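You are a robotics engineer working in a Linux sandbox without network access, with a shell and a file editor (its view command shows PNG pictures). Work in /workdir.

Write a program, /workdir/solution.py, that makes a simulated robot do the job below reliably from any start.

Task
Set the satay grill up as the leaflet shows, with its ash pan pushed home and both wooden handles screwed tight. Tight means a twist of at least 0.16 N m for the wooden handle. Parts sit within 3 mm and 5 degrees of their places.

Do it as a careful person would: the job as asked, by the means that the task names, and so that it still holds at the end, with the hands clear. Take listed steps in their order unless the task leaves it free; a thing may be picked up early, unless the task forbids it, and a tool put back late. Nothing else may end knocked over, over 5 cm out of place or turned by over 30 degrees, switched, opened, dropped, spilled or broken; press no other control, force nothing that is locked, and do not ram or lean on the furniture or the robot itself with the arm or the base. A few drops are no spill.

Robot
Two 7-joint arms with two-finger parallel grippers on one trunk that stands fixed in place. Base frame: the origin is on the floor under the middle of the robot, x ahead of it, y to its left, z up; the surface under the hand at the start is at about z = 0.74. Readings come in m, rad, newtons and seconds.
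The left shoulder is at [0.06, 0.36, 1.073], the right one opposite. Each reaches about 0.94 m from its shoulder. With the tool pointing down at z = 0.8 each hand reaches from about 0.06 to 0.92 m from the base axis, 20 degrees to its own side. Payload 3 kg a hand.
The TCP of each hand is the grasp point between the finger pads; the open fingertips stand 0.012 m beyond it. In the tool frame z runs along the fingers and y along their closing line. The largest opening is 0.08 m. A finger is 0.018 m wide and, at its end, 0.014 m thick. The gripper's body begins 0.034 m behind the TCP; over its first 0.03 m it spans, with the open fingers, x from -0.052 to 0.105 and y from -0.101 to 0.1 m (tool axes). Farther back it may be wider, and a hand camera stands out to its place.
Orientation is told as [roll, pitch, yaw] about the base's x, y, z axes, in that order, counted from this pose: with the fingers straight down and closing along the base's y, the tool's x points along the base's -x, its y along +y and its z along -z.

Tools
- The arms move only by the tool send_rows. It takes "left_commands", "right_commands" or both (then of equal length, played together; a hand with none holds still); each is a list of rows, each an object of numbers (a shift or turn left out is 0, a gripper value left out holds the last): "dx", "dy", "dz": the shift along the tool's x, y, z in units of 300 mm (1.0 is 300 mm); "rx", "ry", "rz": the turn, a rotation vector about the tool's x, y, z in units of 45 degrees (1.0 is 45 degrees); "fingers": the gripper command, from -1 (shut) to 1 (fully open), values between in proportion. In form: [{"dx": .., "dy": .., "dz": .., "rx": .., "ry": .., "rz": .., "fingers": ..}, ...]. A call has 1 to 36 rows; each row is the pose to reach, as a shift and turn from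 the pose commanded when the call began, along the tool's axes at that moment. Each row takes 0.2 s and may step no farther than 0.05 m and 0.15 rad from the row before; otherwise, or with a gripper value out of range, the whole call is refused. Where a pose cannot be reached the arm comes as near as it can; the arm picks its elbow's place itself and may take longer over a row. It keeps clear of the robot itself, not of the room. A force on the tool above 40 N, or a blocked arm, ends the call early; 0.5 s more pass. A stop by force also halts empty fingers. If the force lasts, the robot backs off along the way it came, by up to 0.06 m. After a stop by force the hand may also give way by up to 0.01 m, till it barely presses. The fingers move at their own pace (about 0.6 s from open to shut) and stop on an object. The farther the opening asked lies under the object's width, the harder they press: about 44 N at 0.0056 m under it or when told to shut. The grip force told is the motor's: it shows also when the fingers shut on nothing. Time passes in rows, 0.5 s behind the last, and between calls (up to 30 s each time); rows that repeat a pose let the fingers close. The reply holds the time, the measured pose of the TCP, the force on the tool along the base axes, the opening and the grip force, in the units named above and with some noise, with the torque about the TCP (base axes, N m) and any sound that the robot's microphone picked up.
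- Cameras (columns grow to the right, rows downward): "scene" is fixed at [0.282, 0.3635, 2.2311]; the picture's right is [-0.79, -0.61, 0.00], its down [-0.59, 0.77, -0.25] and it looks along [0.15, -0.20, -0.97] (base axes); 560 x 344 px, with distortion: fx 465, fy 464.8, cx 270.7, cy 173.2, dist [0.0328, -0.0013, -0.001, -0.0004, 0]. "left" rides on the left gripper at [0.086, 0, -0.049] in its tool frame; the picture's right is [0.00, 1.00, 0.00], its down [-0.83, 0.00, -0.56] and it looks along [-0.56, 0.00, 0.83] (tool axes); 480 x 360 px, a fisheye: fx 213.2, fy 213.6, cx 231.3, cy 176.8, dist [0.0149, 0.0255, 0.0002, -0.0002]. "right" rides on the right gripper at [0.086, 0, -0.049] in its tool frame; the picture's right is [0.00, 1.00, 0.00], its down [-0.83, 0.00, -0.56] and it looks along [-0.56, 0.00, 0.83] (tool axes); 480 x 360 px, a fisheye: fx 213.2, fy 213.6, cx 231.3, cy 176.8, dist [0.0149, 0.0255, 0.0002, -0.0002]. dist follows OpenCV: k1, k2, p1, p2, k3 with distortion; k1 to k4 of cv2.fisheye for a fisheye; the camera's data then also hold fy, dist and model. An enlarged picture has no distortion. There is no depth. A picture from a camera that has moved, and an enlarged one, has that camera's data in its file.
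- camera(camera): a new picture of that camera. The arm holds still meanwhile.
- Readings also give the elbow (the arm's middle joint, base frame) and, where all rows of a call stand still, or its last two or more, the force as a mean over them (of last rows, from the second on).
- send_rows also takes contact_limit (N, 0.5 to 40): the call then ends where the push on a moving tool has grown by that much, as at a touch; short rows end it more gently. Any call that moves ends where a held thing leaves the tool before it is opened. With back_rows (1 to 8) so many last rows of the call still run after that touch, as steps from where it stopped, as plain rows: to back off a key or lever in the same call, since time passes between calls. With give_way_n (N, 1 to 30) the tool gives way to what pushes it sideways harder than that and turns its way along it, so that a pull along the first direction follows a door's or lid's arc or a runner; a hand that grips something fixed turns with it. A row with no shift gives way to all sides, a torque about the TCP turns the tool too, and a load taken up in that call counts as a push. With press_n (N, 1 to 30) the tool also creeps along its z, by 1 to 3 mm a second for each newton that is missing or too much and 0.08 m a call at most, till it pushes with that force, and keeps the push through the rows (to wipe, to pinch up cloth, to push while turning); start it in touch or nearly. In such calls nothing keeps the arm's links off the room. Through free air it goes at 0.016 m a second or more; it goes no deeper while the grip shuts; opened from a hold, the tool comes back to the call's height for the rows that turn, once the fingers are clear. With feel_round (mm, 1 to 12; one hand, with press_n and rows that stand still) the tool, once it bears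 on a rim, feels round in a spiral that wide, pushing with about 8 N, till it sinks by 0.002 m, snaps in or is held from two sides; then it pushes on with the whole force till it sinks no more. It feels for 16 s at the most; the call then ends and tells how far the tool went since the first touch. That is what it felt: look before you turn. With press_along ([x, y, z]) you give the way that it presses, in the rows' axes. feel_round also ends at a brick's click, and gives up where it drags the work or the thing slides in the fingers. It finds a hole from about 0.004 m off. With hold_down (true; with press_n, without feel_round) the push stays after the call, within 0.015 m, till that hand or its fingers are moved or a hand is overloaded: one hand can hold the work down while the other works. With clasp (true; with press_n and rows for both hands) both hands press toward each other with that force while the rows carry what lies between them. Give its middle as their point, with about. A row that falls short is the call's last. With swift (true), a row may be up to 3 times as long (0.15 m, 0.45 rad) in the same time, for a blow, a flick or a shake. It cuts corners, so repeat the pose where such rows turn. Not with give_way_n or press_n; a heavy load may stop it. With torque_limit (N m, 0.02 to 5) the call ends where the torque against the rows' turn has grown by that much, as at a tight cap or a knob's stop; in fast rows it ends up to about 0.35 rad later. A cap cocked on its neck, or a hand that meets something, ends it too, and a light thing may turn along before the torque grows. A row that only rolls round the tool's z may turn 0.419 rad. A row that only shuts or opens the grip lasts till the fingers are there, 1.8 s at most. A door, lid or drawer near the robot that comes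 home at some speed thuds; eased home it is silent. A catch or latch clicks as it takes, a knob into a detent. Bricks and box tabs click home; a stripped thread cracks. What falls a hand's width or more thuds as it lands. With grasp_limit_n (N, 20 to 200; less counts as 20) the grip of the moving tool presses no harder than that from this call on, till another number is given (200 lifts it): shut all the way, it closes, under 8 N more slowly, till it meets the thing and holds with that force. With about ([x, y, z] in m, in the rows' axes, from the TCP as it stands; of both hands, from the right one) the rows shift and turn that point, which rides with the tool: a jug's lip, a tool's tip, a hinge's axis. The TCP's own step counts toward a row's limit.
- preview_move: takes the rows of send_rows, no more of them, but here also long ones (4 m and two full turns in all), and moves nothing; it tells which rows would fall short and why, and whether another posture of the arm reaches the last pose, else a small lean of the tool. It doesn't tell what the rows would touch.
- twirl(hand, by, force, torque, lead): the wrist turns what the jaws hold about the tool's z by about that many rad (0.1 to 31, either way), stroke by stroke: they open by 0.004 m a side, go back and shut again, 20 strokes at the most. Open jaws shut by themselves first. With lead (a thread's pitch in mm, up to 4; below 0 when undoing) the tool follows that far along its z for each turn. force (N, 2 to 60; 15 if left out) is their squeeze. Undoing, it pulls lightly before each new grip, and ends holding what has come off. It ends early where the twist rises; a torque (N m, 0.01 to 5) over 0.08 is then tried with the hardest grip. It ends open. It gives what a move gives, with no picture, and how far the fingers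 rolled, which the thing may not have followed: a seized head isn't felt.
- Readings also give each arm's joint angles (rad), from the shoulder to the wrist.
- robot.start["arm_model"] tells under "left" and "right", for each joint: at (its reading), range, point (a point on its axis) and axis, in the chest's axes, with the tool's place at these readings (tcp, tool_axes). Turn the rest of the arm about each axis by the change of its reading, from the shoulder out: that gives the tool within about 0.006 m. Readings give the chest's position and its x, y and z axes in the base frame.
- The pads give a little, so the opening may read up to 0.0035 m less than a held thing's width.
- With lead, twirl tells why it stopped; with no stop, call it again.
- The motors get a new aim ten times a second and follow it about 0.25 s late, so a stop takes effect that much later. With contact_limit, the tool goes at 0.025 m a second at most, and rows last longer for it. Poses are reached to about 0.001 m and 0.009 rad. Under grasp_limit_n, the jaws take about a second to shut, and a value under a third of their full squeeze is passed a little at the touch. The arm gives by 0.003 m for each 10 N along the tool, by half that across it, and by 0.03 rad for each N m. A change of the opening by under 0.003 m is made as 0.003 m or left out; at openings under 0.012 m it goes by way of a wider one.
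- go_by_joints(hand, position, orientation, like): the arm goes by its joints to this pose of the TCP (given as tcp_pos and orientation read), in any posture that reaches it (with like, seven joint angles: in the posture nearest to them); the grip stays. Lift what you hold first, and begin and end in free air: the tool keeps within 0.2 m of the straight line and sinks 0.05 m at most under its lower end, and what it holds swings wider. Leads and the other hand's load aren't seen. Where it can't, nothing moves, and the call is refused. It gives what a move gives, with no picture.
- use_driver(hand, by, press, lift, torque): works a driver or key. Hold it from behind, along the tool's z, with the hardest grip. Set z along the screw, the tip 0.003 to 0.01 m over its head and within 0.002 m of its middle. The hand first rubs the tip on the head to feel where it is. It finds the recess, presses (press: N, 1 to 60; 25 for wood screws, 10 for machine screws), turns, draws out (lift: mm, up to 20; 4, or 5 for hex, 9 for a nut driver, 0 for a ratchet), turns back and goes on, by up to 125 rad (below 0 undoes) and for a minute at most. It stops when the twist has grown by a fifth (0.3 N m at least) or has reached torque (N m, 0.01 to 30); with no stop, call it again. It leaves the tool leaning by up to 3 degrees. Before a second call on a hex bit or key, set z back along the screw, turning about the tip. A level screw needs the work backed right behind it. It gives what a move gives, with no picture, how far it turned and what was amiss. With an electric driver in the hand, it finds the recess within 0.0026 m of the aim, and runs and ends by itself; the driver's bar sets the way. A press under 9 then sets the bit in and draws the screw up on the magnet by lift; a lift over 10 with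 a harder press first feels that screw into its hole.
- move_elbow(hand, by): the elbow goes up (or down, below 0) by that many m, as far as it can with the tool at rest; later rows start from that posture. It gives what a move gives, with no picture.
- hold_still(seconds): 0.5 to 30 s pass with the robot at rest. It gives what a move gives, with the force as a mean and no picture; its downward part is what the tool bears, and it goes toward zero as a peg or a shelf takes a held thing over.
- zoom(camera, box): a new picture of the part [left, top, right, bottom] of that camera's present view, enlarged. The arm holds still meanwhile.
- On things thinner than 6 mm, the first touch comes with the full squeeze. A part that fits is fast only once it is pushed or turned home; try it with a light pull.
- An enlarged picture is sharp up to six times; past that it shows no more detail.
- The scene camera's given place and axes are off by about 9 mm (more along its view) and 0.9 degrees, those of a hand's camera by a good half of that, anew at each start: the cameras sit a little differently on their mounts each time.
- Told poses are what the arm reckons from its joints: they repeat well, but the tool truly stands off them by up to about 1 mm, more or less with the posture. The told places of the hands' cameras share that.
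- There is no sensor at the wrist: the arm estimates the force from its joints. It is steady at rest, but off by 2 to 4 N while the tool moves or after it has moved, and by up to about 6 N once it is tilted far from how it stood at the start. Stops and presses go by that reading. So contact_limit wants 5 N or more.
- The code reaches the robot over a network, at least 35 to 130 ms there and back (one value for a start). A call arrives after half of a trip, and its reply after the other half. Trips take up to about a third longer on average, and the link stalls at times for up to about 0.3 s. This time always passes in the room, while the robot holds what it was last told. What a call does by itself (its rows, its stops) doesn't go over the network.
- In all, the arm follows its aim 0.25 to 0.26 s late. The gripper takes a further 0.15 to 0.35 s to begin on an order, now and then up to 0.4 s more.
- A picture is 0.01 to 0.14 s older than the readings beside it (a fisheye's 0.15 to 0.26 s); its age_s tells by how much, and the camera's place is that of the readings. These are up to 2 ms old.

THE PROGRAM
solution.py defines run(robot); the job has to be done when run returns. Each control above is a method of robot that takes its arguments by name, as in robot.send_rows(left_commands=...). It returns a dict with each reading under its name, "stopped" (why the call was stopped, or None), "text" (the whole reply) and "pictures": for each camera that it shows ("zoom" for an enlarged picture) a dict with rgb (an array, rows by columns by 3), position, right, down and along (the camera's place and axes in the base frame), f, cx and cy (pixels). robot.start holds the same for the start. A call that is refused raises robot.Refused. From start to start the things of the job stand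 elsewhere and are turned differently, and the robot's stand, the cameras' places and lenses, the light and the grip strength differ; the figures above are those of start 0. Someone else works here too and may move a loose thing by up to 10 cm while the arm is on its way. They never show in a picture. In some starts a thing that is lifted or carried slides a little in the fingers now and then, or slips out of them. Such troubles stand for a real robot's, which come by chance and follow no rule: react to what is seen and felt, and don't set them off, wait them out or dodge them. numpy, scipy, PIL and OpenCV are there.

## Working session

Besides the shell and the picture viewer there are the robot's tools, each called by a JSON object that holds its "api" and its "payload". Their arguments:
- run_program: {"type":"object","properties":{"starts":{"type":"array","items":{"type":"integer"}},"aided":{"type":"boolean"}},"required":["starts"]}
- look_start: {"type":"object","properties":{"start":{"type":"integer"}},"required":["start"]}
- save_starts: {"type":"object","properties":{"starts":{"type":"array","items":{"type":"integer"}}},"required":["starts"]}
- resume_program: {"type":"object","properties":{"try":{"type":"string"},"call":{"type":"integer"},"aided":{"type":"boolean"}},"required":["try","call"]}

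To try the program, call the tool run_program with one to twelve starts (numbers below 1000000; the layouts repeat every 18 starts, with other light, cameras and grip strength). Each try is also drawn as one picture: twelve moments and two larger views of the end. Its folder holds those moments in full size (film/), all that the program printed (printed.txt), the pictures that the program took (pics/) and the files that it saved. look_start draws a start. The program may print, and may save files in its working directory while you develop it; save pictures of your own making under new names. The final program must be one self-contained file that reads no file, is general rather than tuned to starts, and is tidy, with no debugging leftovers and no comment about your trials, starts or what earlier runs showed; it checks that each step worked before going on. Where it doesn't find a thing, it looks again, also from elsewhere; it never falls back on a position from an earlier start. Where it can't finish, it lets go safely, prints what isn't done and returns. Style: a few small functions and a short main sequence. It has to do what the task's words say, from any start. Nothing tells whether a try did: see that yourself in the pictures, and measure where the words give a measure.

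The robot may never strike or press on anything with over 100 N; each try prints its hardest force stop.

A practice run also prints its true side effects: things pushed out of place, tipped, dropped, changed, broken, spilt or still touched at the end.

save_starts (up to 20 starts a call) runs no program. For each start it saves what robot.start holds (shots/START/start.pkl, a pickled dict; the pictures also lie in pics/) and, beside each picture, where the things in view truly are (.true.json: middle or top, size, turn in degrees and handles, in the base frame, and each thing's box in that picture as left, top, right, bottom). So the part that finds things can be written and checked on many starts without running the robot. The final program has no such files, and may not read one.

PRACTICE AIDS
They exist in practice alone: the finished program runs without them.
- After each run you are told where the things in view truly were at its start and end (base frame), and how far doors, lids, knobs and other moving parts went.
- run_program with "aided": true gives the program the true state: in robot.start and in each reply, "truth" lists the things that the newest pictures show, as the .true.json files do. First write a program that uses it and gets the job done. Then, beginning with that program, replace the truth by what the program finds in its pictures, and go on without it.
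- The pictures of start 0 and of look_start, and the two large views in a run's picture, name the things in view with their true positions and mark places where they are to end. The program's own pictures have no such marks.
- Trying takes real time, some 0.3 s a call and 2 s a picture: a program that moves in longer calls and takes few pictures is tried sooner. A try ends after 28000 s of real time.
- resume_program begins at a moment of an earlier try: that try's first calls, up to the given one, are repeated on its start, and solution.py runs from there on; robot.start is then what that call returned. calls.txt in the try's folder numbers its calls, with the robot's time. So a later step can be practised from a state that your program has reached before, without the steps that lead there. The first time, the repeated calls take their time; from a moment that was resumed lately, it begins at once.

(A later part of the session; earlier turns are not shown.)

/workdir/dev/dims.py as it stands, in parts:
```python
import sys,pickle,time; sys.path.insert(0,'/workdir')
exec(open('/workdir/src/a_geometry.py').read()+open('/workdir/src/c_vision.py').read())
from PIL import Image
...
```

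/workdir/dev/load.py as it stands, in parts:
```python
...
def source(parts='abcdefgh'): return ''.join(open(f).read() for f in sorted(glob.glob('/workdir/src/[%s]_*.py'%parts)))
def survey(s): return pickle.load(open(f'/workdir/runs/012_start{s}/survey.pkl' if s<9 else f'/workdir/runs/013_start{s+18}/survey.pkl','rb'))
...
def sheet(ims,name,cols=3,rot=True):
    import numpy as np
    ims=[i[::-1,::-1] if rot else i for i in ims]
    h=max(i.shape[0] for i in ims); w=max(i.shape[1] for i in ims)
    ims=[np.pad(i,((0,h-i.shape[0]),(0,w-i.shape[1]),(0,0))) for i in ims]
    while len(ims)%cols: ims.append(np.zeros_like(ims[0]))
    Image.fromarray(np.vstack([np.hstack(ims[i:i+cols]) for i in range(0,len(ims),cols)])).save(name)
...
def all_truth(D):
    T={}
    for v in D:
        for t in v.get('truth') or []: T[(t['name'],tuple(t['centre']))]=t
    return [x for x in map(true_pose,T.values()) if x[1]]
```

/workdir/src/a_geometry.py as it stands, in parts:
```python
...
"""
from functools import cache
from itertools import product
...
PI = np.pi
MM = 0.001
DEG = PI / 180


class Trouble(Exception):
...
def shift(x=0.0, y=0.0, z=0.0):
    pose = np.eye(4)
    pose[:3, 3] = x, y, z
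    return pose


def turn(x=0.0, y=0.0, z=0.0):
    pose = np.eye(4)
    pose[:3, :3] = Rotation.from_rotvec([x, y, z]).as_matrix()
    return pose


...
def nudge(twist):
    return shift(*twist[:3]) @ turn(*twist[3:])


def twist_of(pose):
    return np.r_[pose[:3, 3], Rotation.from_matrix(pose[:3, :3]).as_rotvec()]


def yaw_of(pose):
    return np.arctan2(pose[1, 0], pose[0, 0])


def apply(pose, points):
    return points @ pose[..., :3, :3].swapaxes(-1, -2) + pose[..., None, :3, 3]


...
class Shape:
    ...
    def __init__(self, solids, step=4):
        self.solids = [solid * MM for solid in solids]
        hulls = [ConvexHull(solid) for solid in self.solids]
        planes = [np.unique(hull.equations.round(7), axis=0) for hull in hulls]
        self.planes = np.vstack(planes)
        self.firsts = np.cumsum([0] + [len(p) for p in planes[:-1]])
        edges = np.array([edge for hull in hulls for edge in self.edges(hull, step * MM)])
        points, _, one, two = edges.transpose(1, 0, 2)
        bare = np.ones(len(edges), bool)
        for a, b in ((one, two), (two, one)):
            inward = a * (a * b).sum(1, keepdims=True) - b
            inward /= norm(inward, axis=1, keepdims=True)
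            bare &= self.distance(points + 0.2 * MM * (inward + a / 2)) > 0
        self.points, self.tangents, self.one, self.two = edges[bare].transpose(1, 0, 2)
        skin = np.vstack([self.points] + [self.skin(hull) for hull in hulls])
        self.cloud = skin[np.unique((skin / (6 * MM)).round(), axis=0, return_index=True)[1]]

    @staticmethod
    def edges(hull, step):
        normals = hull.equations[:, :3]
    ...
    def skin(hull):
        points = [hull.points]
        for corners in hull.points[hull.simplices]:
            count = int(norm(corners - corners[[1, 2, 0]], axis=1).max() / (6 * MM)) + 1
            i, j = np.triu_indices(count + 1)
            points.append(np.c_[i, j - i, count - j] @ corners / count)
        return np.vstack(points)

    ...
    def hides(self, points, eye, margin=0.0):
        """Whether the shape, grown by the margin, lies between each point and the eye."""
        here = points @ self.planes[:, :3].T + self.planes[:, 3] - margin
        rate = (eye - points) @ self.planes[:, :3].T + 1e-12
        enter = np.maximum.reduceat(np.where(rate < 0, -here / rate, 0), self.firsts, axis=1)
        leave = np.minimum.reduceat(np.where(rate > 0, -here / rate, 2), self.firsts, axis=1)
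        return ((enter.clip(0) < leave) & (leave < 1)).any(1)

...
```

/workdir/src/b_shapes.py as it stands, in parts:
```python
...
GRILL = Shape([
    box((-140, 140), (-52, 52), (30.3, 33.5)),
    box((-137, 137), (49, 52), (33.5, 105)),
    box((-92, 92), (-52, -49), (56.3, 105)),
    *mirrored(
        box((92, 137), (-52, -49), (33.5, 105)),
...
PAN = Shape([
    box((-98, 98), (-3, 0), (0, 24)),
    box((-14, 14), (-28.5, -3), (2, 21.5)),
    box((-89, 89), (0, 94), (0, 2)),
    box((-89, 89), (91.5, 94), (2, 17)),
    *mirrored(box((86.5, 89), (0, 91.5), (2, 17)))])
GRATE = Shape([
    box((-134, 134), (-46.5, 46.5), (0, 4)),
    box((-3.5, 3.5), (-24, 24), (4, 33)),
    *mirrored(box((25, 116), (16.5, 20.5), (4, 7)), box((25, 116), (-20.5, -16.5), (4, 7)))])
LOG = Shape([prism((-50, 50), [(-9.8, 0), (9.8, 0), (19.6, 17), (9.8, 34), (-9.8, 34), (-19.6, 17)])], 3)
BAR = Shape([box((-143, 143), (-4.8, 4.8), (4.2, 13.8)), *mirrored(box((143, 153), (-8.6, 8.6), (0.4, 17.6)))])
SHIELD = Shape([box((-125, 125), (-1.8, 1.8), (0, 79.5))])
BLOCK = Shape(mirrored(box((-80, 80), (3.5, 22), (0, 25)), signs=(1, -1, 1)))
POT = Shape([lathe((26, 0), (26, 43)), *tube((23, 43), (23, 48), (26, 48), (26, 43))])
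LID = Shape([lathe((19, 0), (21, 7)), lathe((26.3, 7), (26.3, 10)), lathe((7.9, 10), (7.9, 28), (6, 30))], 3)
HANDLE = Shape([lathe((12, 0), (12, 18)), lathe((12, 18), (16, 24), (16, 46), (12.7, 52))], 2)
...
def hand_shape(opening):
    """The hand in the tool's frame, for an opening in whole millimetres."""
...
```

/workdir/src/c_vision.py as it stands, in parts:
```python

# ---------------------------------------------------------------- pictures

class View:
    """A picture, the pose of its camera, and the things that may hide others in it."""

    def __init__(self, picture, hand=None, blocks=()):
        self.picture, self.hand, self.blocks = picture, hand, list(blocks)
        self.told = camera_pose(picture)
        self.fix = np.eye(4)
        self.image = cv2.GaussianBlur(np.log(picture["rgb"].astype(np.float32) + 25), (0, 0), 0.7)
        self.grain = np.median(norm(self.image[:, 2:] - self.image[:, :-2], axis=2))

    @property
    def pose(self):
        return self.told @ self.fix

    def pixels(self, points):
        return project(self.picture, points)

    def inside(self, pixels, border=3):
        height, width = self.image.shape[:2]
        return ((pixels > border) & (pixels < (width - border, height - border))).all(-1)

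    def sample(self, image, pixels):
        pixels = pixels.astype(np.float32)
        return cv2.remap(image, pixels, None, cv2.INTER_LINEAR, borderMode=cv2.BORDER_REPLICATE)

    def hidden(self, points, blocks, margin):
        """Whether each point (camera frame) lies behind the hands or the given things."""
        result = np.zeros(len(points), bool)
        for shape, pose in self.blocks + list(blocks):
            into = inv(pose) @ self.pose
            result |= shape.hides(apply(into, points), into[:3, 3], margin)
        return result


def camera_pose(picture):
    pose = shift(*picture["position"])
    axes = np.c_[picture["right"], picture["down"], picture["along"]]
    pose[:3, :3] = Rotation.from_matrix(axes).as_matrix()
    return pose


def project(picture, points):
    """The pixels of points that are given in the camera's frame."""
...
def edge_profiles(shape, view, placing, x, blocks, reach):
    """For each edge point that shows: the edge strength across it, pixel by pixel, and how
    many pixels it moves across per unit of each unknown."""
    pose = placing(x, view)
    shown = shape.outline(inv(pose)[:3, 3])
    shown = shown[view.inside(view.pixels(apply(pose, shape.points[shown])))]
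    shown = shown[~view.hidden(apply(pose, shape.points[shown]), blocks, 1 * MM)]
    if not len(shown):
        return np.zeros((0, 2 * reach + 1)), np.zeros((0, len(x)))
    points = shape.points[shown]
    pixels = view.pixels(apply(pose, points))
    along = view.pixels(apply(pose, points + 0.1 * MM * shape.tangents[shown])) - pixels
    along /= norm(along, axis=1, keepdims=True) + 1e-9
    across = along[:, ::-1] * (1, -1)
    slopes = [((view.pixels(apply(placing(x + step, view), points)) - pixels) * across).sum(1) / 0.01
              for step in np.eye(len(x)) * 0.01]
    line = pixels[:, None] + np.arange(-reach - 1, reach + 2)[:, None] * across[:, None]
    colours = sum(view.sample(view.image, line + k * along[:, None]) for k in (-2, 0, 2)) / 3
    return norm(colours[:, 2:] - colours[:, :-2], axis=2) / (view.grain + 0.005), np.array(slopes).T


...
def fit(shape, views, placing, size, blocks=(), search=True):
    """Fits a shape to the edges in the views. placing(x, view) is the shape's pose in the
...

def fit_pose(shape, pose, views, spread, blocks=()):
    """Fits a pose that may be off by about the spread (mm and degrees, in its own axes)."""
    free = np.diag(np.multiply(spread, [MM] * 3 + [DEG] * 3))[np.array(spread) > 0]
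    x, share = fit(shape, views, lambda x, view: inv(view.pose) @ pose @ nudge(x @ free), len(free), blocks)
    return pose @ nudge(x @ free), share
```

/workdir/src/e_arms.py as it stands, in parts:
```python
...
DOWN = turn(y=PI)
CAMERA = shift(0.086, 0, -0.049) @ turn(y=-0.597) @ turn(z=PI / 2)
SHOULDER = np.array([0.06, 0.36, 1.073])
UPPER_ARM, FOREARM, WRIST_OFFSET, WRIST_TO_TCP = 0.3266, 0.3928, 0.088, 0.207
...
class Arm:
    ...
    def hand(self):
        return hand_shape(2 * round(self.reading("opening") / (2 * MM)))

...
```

```bash
cd /workdir && python - <<'E'
p='src/c_vision.py'; s=open(p).read()
a=s.index('class View:'); b=s.index('def camera_pose')
s=s[:a]+'''class View:
    """A picture from an arm's camera, and the hand that may hide things in it."""

    def __init__(self, picture, arm):
        self.picture, self.arm, self.hand = picture, arm, arm.hand
        self.told = camera_pose(picture)
        self.tool = self.told @ inv(CAMERA) if picture.get("model") == "fisheye" else arm.pose
        self.image = cv2.GaussianBlur(np.log(picture["rgb"].astype(np.float32) + 25), (0, 0), 0.7)
        self.grain = np.median(norm(self.image[:, 2:] - self.image[:, :-2], axis=2))

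    def posed(self, mount_error):
        """The camera's pose if it sits that far off its told place on the hand."""
        return self.tool @ CAMERA @ mount_error @ inv(self.tool @ CAMERA) @ self.told

    @property
    def pose(self):
        return self.posed(self.arm.mount_error)

    def pixels(self, points):
        return project(self.picture, points)

    def inside(self, pixels):
        height, width = self.image.shape[:2]
        framed = ((pixels > 3) & (pixels < (width - 4, height - 4))).all(-1)
        return framed & (norm(pixels - (self.picture["cx"], self.picture["cy"]), axis=-1) < 0.5 * width)

    def sample(self, image, pixels):
        pixels = pixels.astype(np.float32)
        return cv2.remap(image, pixels, None, cv2.INTER_LINEAR, borderMode=cv2.BORDER_REPLICATE)

    def hidden(self, points, blocks):
        """Whether each point (camera frame) lies behind the hand or the given shapes."""
        result = np.zeros(len(points), bool)
        for shape, pose in [(self.hand, self.tool), *blocks]:
            into = inv(pose) @ self.pose
            result |= shape.hides(apply(into, points), into[:3, 3], 1 * MM)
        return result

    def cover(self, mask, shape, pose, reach):
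        """Clears the mask where the shape shows, grown by about that much."""
        points = apply(inv(self.pose) @ pose, shape.cloud)
        points = points[points[:, 2] > 0.025]
        for (u, v), depth in zip(self.pixels(points).round().astype(int), norm(points, axis=1)):
            cv2.circle(mask, (u, v), round(reach * self.picture["f"] / depth), 0, -1)


'''+s[b:]
s=s.replace("view.hidden(apply(pose, shape.points[shown]), blocks, 1 * MM)","view.hidden(apply(pose, shape.points[shown]), blocks)")
s=s.replace("# ---------------------------------------------------------------- pictures\n","# ---------------------------------------------------------------- pictures\n\nCAMERA = shift(0.086, 0, -0.049) @ turn(y=-0.597) @ turn(z=PI / 2)\n\n")
open(p,'w').write(s)
p='src/e_arms.py'; s=open(p).read()
s=s.replace("CAMERA = shift(0.086, 0, -0.049) @ turn(y=-0.597) @ turn(z=PI / 2)\n","")
open(p,'w').write(s)
E
cat > src/d_finding.py <<'E'


# ---------------------------------------------------------------- finding things

TABLE = 0.74
CELL = 3 * MM
CORNER = np.array([0.15, -0.85])
CELLS = CORNER + CELL * np.indices((360, 620)).transpose(1, 2, 0)


@dataclass(eq=False)
class Kind:
    """A kind of thing: how many there are, the colour that it shows at a height over the
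    table (mm), after how many degrees it looks the same again, and how it may rest."""
    name: str
    shape: Shape
    count: int
    colour: str
    height: float
    period: int
    rests: tuple = (shift(),)


KINDS = [
    Kind("grill", GRILL, 1, "metal", 75, 360),
    Kind("fire grate", GRATE, 1, "dark", 4, 180),
    Kind("slotted block", BLOCK, 1, "wood", 20, 180),
    Kind("wind shield", SHIELD, 1, "metal", 60, 180, (shift(z=8 * MM),)),
    Kind("ash pan", PAN, 1, "metal", 14, 360),
    Kind("log", LOG, 2, "dark", 17, 180),
    Kind("pot", POT, 1, "blue", 32, 1),
    Kind("lid", LID, 1, "blue", 9, 1),
    Kind("handle", HANDLE, 2, "wood", 16, 360, (shift(-26.5 * MM, 0, 16 * MM) @ turn(y=PI / 2),)),
    Kind("skewer bar", BAR, 2, "metal", 11, 180, (shift(z=-0.4 * MM),))]


@dataclass(eq=False)
class Thing:
    kind: Kind
    pose: np.ndarray

    @property
    def body(self):
        return self.kind.shape, self.pose


def ramp(values, start, end):
    return np.clip((values - start) / (end - start), 0, 1)


def plane_at(height):
    return np.dstack([CELLS, np.full(CELLS.shape[:2], TABLE + height * MM)])


class Plan:
    """The table from above, put together from many views. What is known is struck out."""

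    def __init__(self, views):
        self.views = views
        self.colours = [self.sort_colours(view) for view in views]
        self.masks = [view.inside(np.indices(view.image.shape[1::-1]).T).astype(np.float32) for view in views]
        for view, mask in zip(views, self.masks):
            view.cover(mask, view.hand, view.tool, 8 * MM)

    @staticmethod
    def sort_colours(view):
        """How much each pixel looks like each stuff, judged against the table's own colour."""
        light = np.log(cv2.GaussianBlur(view.picture["rgb"].astype(np.float32), (0, 0), 0.8) + 8)
        tint = light - light[..., 1:2] * np.float32([1, 0, 1])
        pixels = view.pixels(apply(inv(view.pose), plane_at(0)[110:240:3, 110:490:3]))
        red, bright, blue = (tint - np.median(view.sample(tint, pixels)[view.inside(pixels)], 0)).transpose(2, 0, 1)
        colours = {"table": ramp(blue, 0.22, 0.1) * ramp(abs(red), 0.16, 0.08),
                   "wood": ramp(red, 0.06, 0.16),
                   "blue": ramp(blue - red, 0.75, 0.95)}
        colours["metal"] = 1 - sum(colours.values()).clip(max=1)
        colours["dark"] = colours["metal"] * ramp(bright, -0.7, -1.1)
        return colours

    def strike(self, thing):
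        for view, mask in zip(self.views, self.masks):
            view.cover(mask, *thing.body, 4 * MM)

    def level(self, height, *colours):
        """For each cell at that height: the share of the views that show each colour there."""
        points, sums = plane_at(height), 0
        for view, mask, shown in zip(self.views, self.masks, self.colours):
            near = apply(inv(view.pose), points)
            layers = np.dstack([mask * shown[colour] for colour in colours] + [mask])
            weight = ramp(norm(near, axis=-1, keepdims=True), 0.85, 0.35) ** 2
            sums = sums + weight * view.sample(np.pad(layers[1:-1, 1:-1], ((1, 1), (1, 1), (0, 0))), view.pixels(near))
        return ((sums[..., :-1] + 0.01) / (sums[..., -1:] + 0.02)).astype(np.float32).transpose(2, 0, 1)

    def guesses(self, kind, count):
        """The poses at which the kind's footprint best matches its colour, with table round it."""
        stuff, table = self.level(kind.height, kind.colour, "table")
        options, scores = [], []
        for rest, yaw in product(kind.rests, range(0, kind.period, 3)):
            pose = turn(z=yaw * DEG) @ rest
            inner = footprint(kind.shape, pose)
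            near, far = (cv2.dilate(inner, cv2.getStructuringElement(cv2.MORPH_ELLIPSE, (n, n))) for n in (3, 9))
            rim = far - near
            options.append(pose)
            scores.append(cv2.filter2D(stuff, -1, inner / inner.sum()) * cv2.filter2D(table, -1, rim / rim.sum()))
        scores = np.array(scores)
        best = scores.max(0)
        for _ in range(count):
            i, j = np.unravel_index(best.argmax(), best.shape)
            yield shift(*CELLS[i, j], TABLE) @ options[scores[:, i, j].argmax()], best[i, j]
            cv2.circle(best, (j, i), 8, 0, -1)


def footprint(shape, pose):
    """The cells that the shape covers, in a square with the pose's place in its middle."""
    half = int(norm(apply(pose, shape.cloud)[:, :2], axis=1).max() / CELL) + 6
    image = np.zeros((8 * half + 4, 8 * half + 4), np.float32)
    for solid in shape.solids:
        corners = (apply(pose, solid)[:, 1::-1] / CELL + half + 0.5) * 4
        cv2.fillConvexPoly(image, cv2.convexHull(corners.astype(np.int32)), 1)
    return cv2.resize(image, None, fx=0.25, fy=0.25, interpolation=cv2.INTER_AREA)
E
sed -i 's/^from functools import cache/from dataclasses import dataclass\nfrom functools import cache/' src/a_geometry.py
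cat >> dev/load.py <<'E'
class FakeArm:
    def __init__(s,name): import numpy as np; s.name=name; s.side=1 if name=='left' else -1; s.mount_error=np.eye(4); s.hand=hand_shape(80)
def views_of(s,tags=('park',0,1,2,3,4)):
    A={n:FakeArm(n) for n in('left','right')}; D=[v for v in survey(s) if v['tag'] in tags]
    return [View(v['pic'],A[v['hand']]) for v in D],list(A.values()),all_truth([v for v in survey(s) if v['tag']!='leaflet'])
E
cat > /tmp/t3.py <<'E'
exec(open('/workdir/dev/load.py').read()); exec(source('abcde'))
ims=[]
for s in map(int,sys.argv[1:]):
    V,A,T=views_of(s); t=time.time(); P=Plan(V); print(time.time()-t)
    for h,cols in((75,('metal','table','wood')),(14,('metal','dark','table')),(16,('wood','table','blue'))):
        t=time.time(); ims.append((np.dstack(list(P.level(h,*cols)))*255).astype(np.uint8)); print(time.time()-t)
    t=time.time(); print([(p[:2,3].round(3),round(yaw_of(p)/DEG),q) for p,q in P.guesses(KINDS[0],3)],[(x[2][:2,3],yaw_of(x[2])/DEG) for x in T if x[0]=='grill'],time.time()-t)
sheet(ims,'pics/a.png',3)
E
python /tmp/t3.py 0 7 16
```

```text
Traceback (most recent call last):
  File "/tmp/t3.py", line 4, in <module>
    V,A,T=views_of(s); t=time.time(); P=Plan(V); print(time.time()-t)
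                                        ~~~~^^^
  File "<string>", line 429, in __init__
  File "<string>", line 269, in cover
cv2.error: OpenCV(4.12.0) :-1: error: (-5:Bad argument) in function 'circle'
> Overload resolution failed:
>  - Layout of the output array img is incompatible with cv::Mat
>  - Expected Ptr<cv::UMat> for argument 'img'
```

View /workdir/pics/a.png

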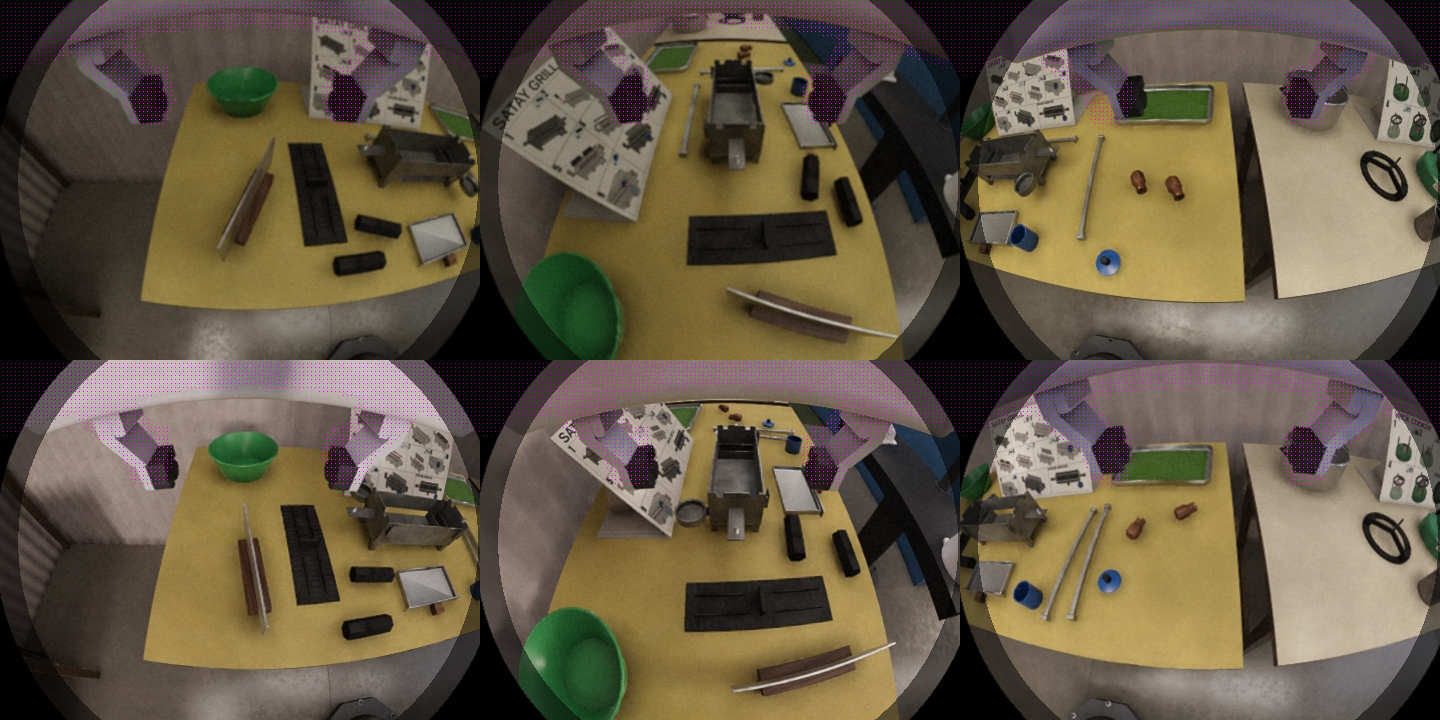

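```bash
cd /workdir && sed -i 's/\.T)\.astype(np.float32) for view in views\]/.T).astype(np.float32, order="C") for view in views]/' src/d_finding.py && python /tmp/t3.py 0 7 16
```

```text
0.1901848316192627
0.3926656246185303
0.37958216667175293
0.4115281105041504
[(array([0.732, 0.083]), -96, np.float32(0.4698385)), (array([0.732, 0.056]), -96, np.float32(0.4386047)), (array([0.69 , 0.086]), -81, np.float32(0.43146878))] [(array([0.7155, 0.1   ]), np.float64(-89.99999999999999))] 2.7182538509368896
0.15965580940246582
0.3292579650878906
0.34328150749206543
0.38353896141052246
[(array([0.684, 0.104]), -81, np.float32(0.44415116)), (array([0.681, 0.08 ]), -78, np.float32(0.4257226)), (array([0.711, 0.116]), -90, np.float32(0.41747624))] [(array([0.71550449, 0.12251485]), np.float64(89.00000000000001))] 2.5956244468688965
0.15103983879089355
0.37708568572998047
0.357635498046875
0.32967090606689453
[(array([0.666, 0.05 ]), -90, np.float32(0.5078124)), (array([0.687, 0.038]), -99, np.float32(0.49198332)), (array([0.684, 0.068]), 96, np.float32(0.45666093))] [(array([0.6655, 0.05  ]), np.float64(-89.99999999999999))] 2.2914743423461914
```

View /workdir/pics/a.png

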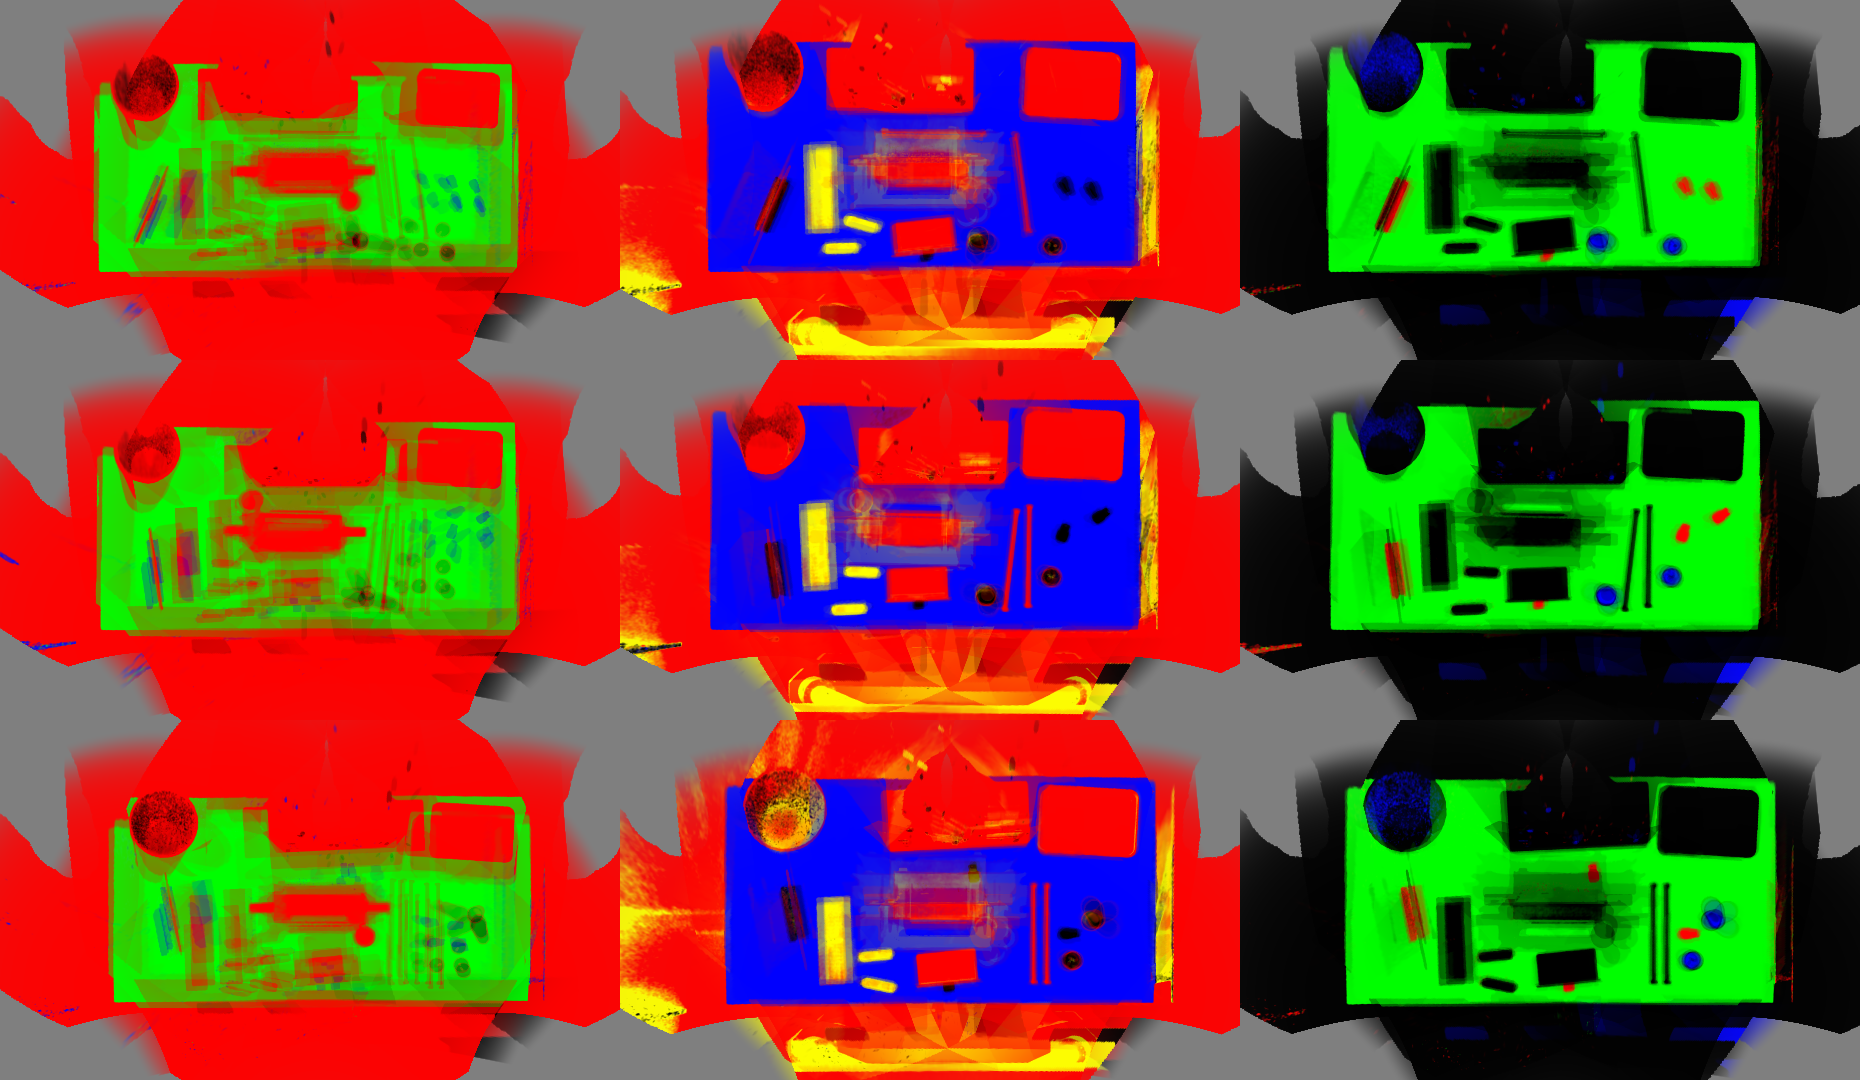

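```bash
cd /workdir && python - <<'E'
p='src/d_finding.py'; s=open(p).read()
s=s.replace('''        options, scores = [], []
''','''        stuff, table = stuff ** 3, 1 - (1 - table) ** 3
        options, scores = [], []
''')
s+='''

def calibrate(views, grill):
    """Finds how each camera sits on its hand from the views of the grill; gives the grill's pose."""
    arms = list(dict.fromkeys(view.arm for view in views))
    errors = {arm: arm.mount_error for arm in arms}
    mount, planar = np.repeat([3 * MM, 0.35 * DEG], 3), np.array([4 * MM, 4 * MM, 0, 0, 0, 1.5 * DEG])

    def placing(x, view):
        error = errors[view.arm] @ nudge(x[6 + 6 * arms.index(view.arm):][:6] * mount)
        return inv(view.posed(error)) @ grill @ nudge(x[:6] * planar)

    x, share = fit(GRILL, views, placing, 6 + 6 * len(arms))
    for arm, part in zip(arms, x[6:].reshape(-1, 6)):
        arm.mount_error = errors[arm] @ nudge(part * mount)
    return grill @ nudge(x[:6] * planar), share
'''
open(p,'w').write(s)
E
cat > /tmp/t4.py <<'E'
exec(open('/workdir/dev/load.py').read()); exec(source('abcde'))
np.set_printoptions(suppress=True,linewidth=200)
for s in map(int,sys.argv[1:]):
    V,A,T=views_of(s); P=Plan(V); G=[x[2] for x in T if x[0]=='grill'][0]; sc=np.array([1000]*3+[1/DEG]*3)
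    g=list(P.guesses(KINDS[0],2)); print(s,[((twist_of(inv(G)@p)*sc)[[0,1,5]].round(),round(float(q),2)) for p,q in g])
    p=g[0][0]
    for it in range(2):
        t=time.time(); p,q=calibrate(V,p); print('   ',(twist_of(inv(G)@p)*sc)[[0,1,5]].round(1),round(q,2),[(twist_of(a.mount_error)*sc).round(1) for a in A],round(time.time()-t,1))
E
export OMP_NUM_THREADS=1 OPENBLAS_NUM_THREADS=1; python /tmp/t4.py 0 1 2 3 4 5 6 7 8 > /tmp/o1 & python /tmp/t4.py 9 10 11 12 13 14 15 16 17 > /tmp/o2; wait; cat /tmp/o1 /tmp/o2
```

```text
0 [(array([ 2.,  2., -0.]), 0.62), (array([20., 19., -9.]), 0.55)]
    [-0.6 -0.2  0. ] 0.76 [array([ 0.8,  3.6,  2.1, -0.2,  0.1,  0.1]), array([  5.8,  -2.1, -13.2,   0.3,   0.3,   0. ])] 1.3
    [-0.6 -0.2  0. ] 0.76 [array([ 0.7,  3.6,  2.2, -0.2,  0.1,  0.1]), array([  5.9,  -2. , -13.5,   0.3,   0.3,   0. ])] 1.3
1 [(array([ 3., -0., -2.]), 0.63), (array([15., 21., -8.]), 0.57)]
    [-0.1  0.9 -0.2] 0.77 [array([ 5.2, -0.5, -4.2,  0. ,  0.1, -0.5]), array([-2.4, -1.8,  3.5,  0.4, -0.2,  0.2])] 1.3
    [-0.1  0.9 -0.2] 0.77 [array([ 5.3, -0.5, -4.3,  0. ,  0.1, -0.5]), array([-2.4, -1.7,  3.6,  0.4, -0.2,  0.2])] 1.2
2 [(array([ 0., -0.,  1.]), 0.66), (array([-24.,  -0.,   1.]), 0.53)]
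    [-0.5 -0.3  0.5] 0.79 [array([ 0.1,  4.9, -0.9,  0.3, -0.3,  0. ]), array([-5.4, -0.8, -1.4,  0.3,  0.2,  0.1])] 1.1
    [-0.5 -0.3  0.5] 0.79 [array([ 0.1,  5.1, -0.9,  0.3, -0.3,  0. ]), array([-5.5, -0.8, -1.4,  0.3,  0.2,  0.1])] 1.0
3 [(array([-2.,  4.,  2.]), 0.63), (array([19., 15., -7.]), 0.55)]
    [-0.6  0.1  0.5] 0.81 [array([ 4.5, -1.5, -6.1, -0.4,  0.2,  0.1]), array([ 1.7,  0.9, -6.5,  0.7,  0.1,  0.2])] 1.1
    [-0.5  0.1  0.5] 0.81 [array([ 4.5, -1.5, -6.2, -0.4,  0.2,  0.1]), array([ 1.8,  1.3, -6.7,  0.7,  0.1,  0.2])] 1.0
4 [(array([-3.,  4.,  1.]), 0.68), (array([16., 21., -8.]), 0.59)]
    [-0.7 -0.2  0.6] 0.79 [array([ 2.7,  3.4,  7.5, -0.4, -0.4, -0.1]), array([-0.8, -0.3, -0.1,  0.1,  0. , -0.4])] 1.1
    [-0.7 -0.3  0.6] 0.79 [array([ 2.8,  3.3,  7.6, -0.4, -0.4, -0.1]), array([-0.8, -0.3, -0.1,  0.1,  0. , -0.4])] 1.1
5 [(array([-3., -4.,  1.]), 0.61), (array([21., -4.,  1.]), 0.52)]
    [-0.5  0.3 -0.1] 0.82 [array([  5.4,  -2.2, -10.6,   0. ,  -0.4,   0. ]), array([ 2.9,  0.6, -6.7, -0.1,  0.3, -0.1])] 1.1
    [-0.5  0.4 -0.1] 0.82 [array([  5.5,  -2.3, -10.8,  -0. ,  -0.4,   0. ]), array([ 3. ,  0.6, -6.7, -0.1,  0.3, -0.1])] 1.1
6 [(array([-1., -0., -1.]), 0.66), (array([24., -1., -1.]), 0.57)]
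    [ 0.3 -0.9 -0.2] 0.82 [array([-0.5, -0.4, -1.3, -0.4, -0.2, -0.3]), array([-4.8,  8.3, -9.9, -0.1,  0.3,  0.2])] 1.3
    [ 0.3 -0.9 -0.2] 0.81 [array([-0.5, -0.5, -1.2, -0.4, -0.2, -0.3]), array([ -5. ,   8.8, -10.1,  -0. ,   0.3,   0.2])] 1.3
7 [(array([-4.,  4.,  1.]), 0.58), (array([ 8., 26., -8.]), 0.51)]
    [ 0.5 -0.6  0.1] 0.78 [array([ 0.8,  2.9, -9.2, -0.4,  0.4, -0.2]), array([ 0.2, -0.1,  4. , -0.2,  0.1, -0.2])] 1.0
    [ 0.6 -0.6  0.1] 0.78 [array([ 0.6,  3. , -9.5, -0.4,  0.4, -0.2]), array([ 0.2, -0.2,  4. , -0.2,  0.1, -0.2])] 1.0
8 [(array([-2.,  1., -0.]), 0.58), (array([15., 23., -9.]), 0.51)]
    [ 1.  -0.5  0.2] 0.79 [array([-0.1, -3.3, -3.1, -0. ,  0.4, -0. ]), array([ 7.1,  5. , -3.5, -0.4,  0.4,  0.4])] 1.2
    [ 1.  -0.6  0.2] 0.79 [array([-0.3, -3.4, -3.2, -0.1,  0.5, -0. ]), array([ 7.3,  5. , -3.6, -0.4,  0.3,  0.4])] 1.2
9 [(array([ 0., -2., -1.]), 0.6), (array([12., 21., -7.]), 0.55)]
    [-0.8 -0.3  0.1] 0.8 [array([-3.2,  5.8,  7.8,  0.1,  0.3,  0.5]), array([-1. ,  0. ,  3.9, -0.8,  0.3, -0. ])] 1.2
    [-0.8 -0.4  0.1] 0.8 [array([-3.3,  5.9,  7.9,  0.1,  0.3,  0.5]), array([-1.1, -0.2,  4. , -0.8,  0.3, -0. ])] 1.2
10 [(array([ 1., -2., -0.]), 0.5), (array([-659., -174.,  -81.]), 0.47)]
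    [-1.5 -0.4 -0.5] 0.8 [array([-1.5, -0.3,  7.4,  0.1, -0.3,  0.1]), array([-2.4, -0.2,  3.5,  0.1, -0.2,  0.4])] 1.2
    [-1.6 -0.3 -0.5] 0.8 [array([-1.5, -0.4,  7.5,  0.1, -0.3,  0.1]), array([-2.4, -0.2,  3.5,  0.1, -0.2,  0.4])] 1.2
11 [(array([-7.,  5.,  2.]), 0.59), (array([17.,  4.,  2.]), 0.53)]
    [ 0.1 -1.1  0.5] 0.75 [array([  0.7,   1.8, -13.7,  -0.5,   0.5,  -0.2]), array([-3.6, -4.9,  2.6,  0.2, -0.2, -0.1])] 1.0
    [ 0.2 -1.2  0.5] 0.76 [array([  0.6,   1.8, -14.2,  -0.5,   0.5,  -0.2]), array([-3.5, -4.9,  2.6,  0.2, -0.2, -0.1])] 1.1
12 [(array([0., 3., 1.]), 0.64), (array([21., 15., -8.]), 0.56)]
    [-0.7  0.7  0.4] 0.79 [array([ -2.2,   5.5, -12.9,  -0.2,   0.1,  -0.9]), array([ 2.7, -5. ,  5.4, -0.1, -0. ,  0.4])] 1.2
    [-0.7  0.7  0.4] 0.8 [array([ -2.6,   5.9, -13.3,  -0.1,   0.2,  -0.9]), array([ 2.7, -5.1,  5.5, -0.1, -0. ,  0.4])] 1.1
13 [(array([ 0., -4., -0.]), 0.68), (array([25., -5., -0.]), 0.58)]
    [ 0.3  0.9 -0.3] 0.8 [array([ 0.5, -3.1, -7.5, -0.2,  0.6,  0.1]), array([-1.5, -5.3, -7.7, -0. ,  0.1,  0.2])] 1.2
    [ 0.2  0.9 -0.3] 0.8 [array([ 0.2, -3.1, -7.7, -0.2,  0.6,  0.1]), array([-1.5, -5.3, -7.8, -0. ,  0.1,  0.2])] 1.3
14 [(array([-0.,  4., -1.]), 0.65), (array([20., 16., -7.]), 0.56)]
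    [-1.  -0.1 -0. ] 0.82 [array([ 2. ,  1. , -3.2, -0.3,  0. ,  0. ]), array([ 2.6,  0.4, -1. ,  0.1,  0.3, -0.3])] 1.1
    [-1.  -0.2 -0. ] 0.82 [array([ 2. ,  1. , -3.2, -0.3,  0. ,  0. ]), array([ 2.6,  0.5, -1. ,  0.1,  0.3, -0.3])] 1.1
15 [(array([ 0.,  7., -2.]), 0.66), (array([22., 18., -8.]), 0.56)]
    [-0.1  0.1 -0.1] 0.73 [array([-2.5, -1.4, -4.4, -0.1,  0.1, -0. ]), array([-0.6,  5.3,  1.8,  0.4,  0.3, -0.6])] 1.3
    [-0.1  0.1 -0.1] 0.73 [array([-2.7, -1.4, -4.4, -0.1,  0.1, -0. ]), array([-0.7,  5.6,  1.8,  0.4,  0.3, -0.6])] 1.2
16 [(array([-0.,  1., -0.]), 0.64), (array([12., 22., -9.]), 0.54)]
    [-1.2  0.1  0.1] 0.77 [array([ 0.2, -1.1, -9.7, -0.6,  0.1,  0. ]), array([ 1.6, -2.2, -4.6,  0.1,  0.2, -0.4])] 1.1
    [-1.2  0.1  0.1] 0.77 [array([ -0.1,  -1.2, -10. ,  -0.6,   0.1,   0. ]), array([ 1.6, -2.2, -4.7,  0.1,  0.2, -0.4])] 1.2
17 [(array([ 3., -0., -0.]), 0.65), (array([27.,  3., -0.]), 0.56)]
    [ 0.3 -0.2  0.1] 0.8 [array([ 0.2, -0.1, -5.3, -0.6,  0.3, -0.2]), array([-1.8,  2. , -6.2, -0.6,  0.3,  0.2])] 1.2
    [ 0.3 -0.2  0.1] 0.8 [array([ 0. , -0.3, -5.5, -0.6,  0.4, -0.2]), array([-1.9,  2. , -6.3, -0.6,  0.3,  0.2])] 1.2
```

```bash
cd /workdir && python - <<'E'
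p='src/d_finding.py'; s=open(p).read()
s=s[:s.index('def calibrate')]+'''def calibrate(views, grill):
    """Fits the grill together with how each camera sits on its hand."""
    arms = list(dict.fromkeys(view.arm for view in views))
    spreads = np.array([(4, 4, 0, 0, 0, 1.5)] + [(3.5, 3.5, 6, 0.35, 0.35, 0.35)] * len(arms)) * MM_AND_DEG

    def poses(x):
        return [nudge(twist) for twist in x.reshape(-1, 6) * spreads]

    def placing(x, view):
        change, *errors = poses(x)
        return inv(view.posed(errors[arms.index(view.arm)])) @ grill @ change

    x, share = fit(GRILL, views, placing, spreads.size)
    change, *errors = poses(x)
    return share, grill @ change, dict(zip(arms, errors))


def fit_resting(kind, pose, views, others):
    """Fits a thing that rests on the table; one that differs by its ends is also tried reversed."""
    spot = shift(*pose[:3, 3])
    if kind.period == 360:
        spot = shift(*apply(pose, kind.shape.cloud).mean(0))
    fits = []
    for flip in (0, PI)[:1 + (kind.period == 360)]:
        spread = (4, 4, 0, 0, 0, (kind.period > 1) * min(8, 0.25 / kind.shape.radius))
        fits.append(fit_pose(kind.shape, spot @ turn(z=flip) @ inv(spot) @ pose, views, spot, spread, others))
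    return max(fits, key=lambda found: found[1])
'''
open(p,'w').write(s)
p='src/c_vision.py'; s=open(p).read()
s=s[:s.index('def fit_pose')]+'''def fit_pose(shape, pose, views, axes, spread, blocks=()):
    """Fits a pose that may be off by about the spread: mm along and degrees about the axes."""
    free = np.diag(spread * MM_AND_DEG)[np.array(spread) > 0]

    def moved(x):
        return axes @ nudge(x @ free) @ inv(axes) @ pose

    x, share = fit(shape, views, lambda x, view: inv(view.pose) @ moved(x), len(free), blocks)
    return moved(x), share
'''
open(p,'w').write(s)
p='src/a_geometry.py'; s=open(p).read()
s=s.replace("DEG = PI / 180\n","DEG = PI / 180\nMM_AND_DEG = np.repeat([MM, DEG], 3)\n")
s=s.replace("""axis=0, return_index=True)[1]]
""","""axis=0, return_index=True)[1]]
        self.middle = (skin.min(0) + skin.max(0)) / 2
        self.radius = norm(skin - self.middle, axis=1).max()
""")
open(p,'w').write(s)
E
cat > /tmp/t5.py <<'E'
exec(open('/workdir/dev/load.py').read()); exec(source('abcde'))
np.set_printoptions(suppress=True,linewidth=200)
def cmp(kind,pose,T):
    n=kind.name.split()[-1]; c=apply(pose,kind.shape.middle)[0]
    t=min([x for x in T if x[0]==n],key=lambda x:norm(apply(x[2],kind.shape.middle)[0]-c),default=None)
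    if t is None: return 'none'
    ax=2 if n=='handle' else 0
    d=(np.arctan2(pose[1,ax],pose[0,ax])-np.arctan2(t[2][1,ax],t[2][0,ax]))/DEG; per=kind.period; d=(d+per/2)%per-per/2
    e=(c-apply(t[2],kind.shape.middle)[0])*1000
    return '%.1f,%.1f,%.0f'%(e[0],e[1],d)+('!!' if norm(e[:2])>2.5 or abs(d)>4 else '')
for s in map(int,sys.argv[1:]):
    t0=time.time(); V,A,T=views_of(s); P=Plan(V)
    R=[calibrate(V,p) for p,_ in P.guesses(KINDS[0],3)]; print(s,[round(float(r[0]),2) for r in R],end=' ')
    q,G,E=max(R,key=lambda r:r[0])
    for a in A: a.mount_error=E[a]
    things=[Thing(KINDS[0],G)]; P=Plan(V); P.strike(things[0]); print(cmp(KINDS[0],G,T))
    for kind in KINDS[1:]:
        out=[]
        for i,(p,sc) in enumerate(P.guesses(kind,kind.count+1)):
            p2,q=fit_resting(kind,p,V,[t.body for t in things])
            out.append('%s s%.2f q%.2f'%(cmp(kind,p2,T) if i<kind.count else '-',sc,q))
            if i<kind.count: things.append(Thing(kind,p2)); P.strike(things[-1])
        print('    ',kind.name,' | '.join(out))
    print('  time',round(time.time()-t0))
E
export OMP_NUM_THREADS=1 OPENBLAS_NUM_THREADS=1; python /tmp/t5.py 0 2 10 > /tmp/o1 & python /tmp/t5.py 11 16 17 > /tmp/o2; wait; cat /tmp/o1 /tmp/o2
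```

```text
0 [0.76, 0.73, 0.75] -0.2,0.6,-0
     fire grate 0.6,0.6,1 s0.78 q0.81 | - s0.65 q0.22
     slotted block 42.6,-901.0,-78!! s0.36 q0.31 | - s0.34 q0.15
     wind shield 432.2,-909.3,-71!! s0.48 q0.30 | - s0.47 q0.19
     ash pan -0.1,-0.1,-0 s0.93 q0.81 | - s0.88 q0.42
     log 0.2,1.9,1 s0.69 q0.82 | 0.3,2.3,1 s0.66 q0.83 | - s0.48 q0.23
     pot -0.7,0.7,0 s0.55 q0.69 | - s0.24 q0.06
     lid -1.0,0.4,0 s0.63 q0.89 | - s0.28 q0.07
     handle -100.0,888.9,126!! s0.20 q0.53 | -3.7,843.3,-32!! s0.18 q0.53 | - s0.16 q0.34
     skewer bar 1.0,-0.6,0 s0.84 q0.88 | -0.8,-0.4,0 s0.80 q0.85 | - s0.76 q0.55
  time 32
2 [0.79, 0.79, 0.52] -0.3,0.3,1
     fire grate -0.9,1.2,0 s0.84 q0.84 | - s0.69 q0.80
     slotted block -0.6,0.7,0 s0.22 q0.72 | - s0.19 q0.52
     wind shield 176.0,218.0,-14!! s0.47 q0.28 | - s0.46 q0.27
     ash pan -1.2,-0.5,1 s0.86 q0.79 | - s0.74 q0.44
     log -1.0,1.3,0 s0.75 q0.87 | -0.9,1.5,1 s0.75 q0.91 | - s0.54 q0.39
     pot -0.7,-0.5,0 s0.57 q0.76 | - s0.25 q0.28
     lid 0.7,-1.2,0 s0.63 q0.89 | - s0.32 q0.73
     handle 0.4,-1.8,1 s0.88 q0.94 | 0.6,-1.3,1 s0.87 q0.92 | - s0.45 q0.48
     skewer bar 1.3,-1.2,0 s0.84 q0.85 | 1.0,-0.7,1 s0.81 q0.87 | - s0.78 q0.00
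  time 28
10 [0.8, 0.27, 0.27] 0.1,-1.8,-1
     fire grate -0.4,-1.0,-1 s0.76 q0.86 | - s0.63 q0.51
     slotted block 37.8,-838.4,-27!! s0.24 q0.31 | - s0.19 q0.17
     wind shield 241.4,-884.4,78!! s0.46 q0.43 | - s0.45 q0.24
     ash pan 0.3,-0.8,-0 s0.90 q0.81 | - s0.87 q0.39
     log 0.3,-0.7,1 s0.72 q0.87 | -0.1,-1.2,-0 s0.70 q0.93 | - s0.52 q0.58
     pot 0.1,-1.8,0 s0.59 q0.76 | - s0.25 q0.00
     lid -0.0,-1.4,0 s0.61 q0.90 | - s0.24 q0.49
     handle -0.2,-1.3,0 s0.30 q0.94 | 86.5,828.8,93!! s0.29 q0.31 | - s0.28 q0.37
     skewer bar -0.3,-1.6,0 s0.76 q0.80 | -0.2,-1.8,-0 s0.75 q0.84 | - s0.67 q0.18
  time 27
11 [0.76, 0.76, 0.73] 1.2,0.4,1
     fire grate 0.3,0.0,0 s0.78 q0.81 | - s0.65 q0.43
     slotted block 1.0,1.2,0 s0.28 q0.71 | - s0.24 q0.31
     wind shield 380.0,-902.5,-79!! s0.47 q0.14 | - s0.46 q0.22
     ash pan 0.4,-0.6,-0 s0.92 q0.81 | - s0.86 q0.45
     log 0.1,-0.1,0 s0.69 q0.86 | -0.7,1.0,1 s0.67 q0.78 | - s0.50 q0.44
     pot 2.2,-3.0,0!! s0.60 q0.64 | - s0.28 q0.46
     lid 1.2,-0.1,0 s0.63 q0.87 | - s0.25 q0.00
     handle 2.2,-1.1,1 s0.86 q0.84 | 1.5,0.1,-0 s0.86 q0.83 | - s0.45 q0.51
     skewer bar 1.7,-0.9,-0 s0.75 q0.75 | 1.5,-0.1,0 s0.74 q0.69 | - s0.67 q0.41
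  time 31
16 [0.77, 0.52, 0.78] 0.1,1.1,0
     fire grate 0.1,-0.3,0 s0.61 q0.87 | - s0.53 q0.26
     slotted block 69.1,-552.8,-14!! s0.22 q0.43 | - s0.21 q0.17
     wind shield 352.3,-899.8,76!! s0.55 q0.31 | - s0.51 q0.40
     ash pan 0.4,0.6,-1 s0.92 q0.80 | - s0.87 q0.48
     log 0.3,1.4,0 s0.55 q0.83 | -0.1,0.4,0 s0.44 q0.82 | - s0.39 q0.30
     pot 1.6,1.0,0 s0.47 q0.71 | - s0.22 q0.16
     lid 0.5,0.7,0 s0.61 q0.86 | - s0.23 q0.13
     handle 0.6,0.0,-0 s0.91 q0.86 | 0.3,17.0,179!! s0.45 q0.51 | - s0.42 q0.43
     skewer bar 0.3,1.3,-0 s0.71 q0.79 | 0.6,1.2,-0 s0.71 q0.81 | - s0.63 q0.00
  time 28
17 [0.8, 0.8, 0.5] -0.2,-0.4,0
     fire grate -0.2,-0.8,-1 s0.66 q0.77 | - s0.57 q0.34
     slotted block 0.5,0.3,-0 s0.38 q0.71 | - s0.31 q0.48
     wind shield -0.1,-0.2,-1 s0.48 q0.86 | - s0.48 q0.36
     ash pan 0.9,-1.2,-0 s0.92 q0.85 | - s0.88 q0.54
     log -0.2,1.5,-0 s0.67 q0.83 | 0.3,0.3,1 s0.65 q0.84 | - s0.49 q0.54
     pot 1.0,-1.1,0 s0.60 q0.72 | - s0.29 q0.00
     lid 0.2,-1.5,0 s0.64 q0.90 | - s0.23 q0.36
     handle 0.8,-0.3,1 s0.89 q0.90 | 0.9,-1.4,-1 s0.87 q0.90 | - s0.46 q0.36
     skewer bar 0.4,-0.7,-0 s0.79 q0.89 | -0.4,-2.0,1 s0.75 q0.92 | - s0.73 q0.43
  time 26
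```

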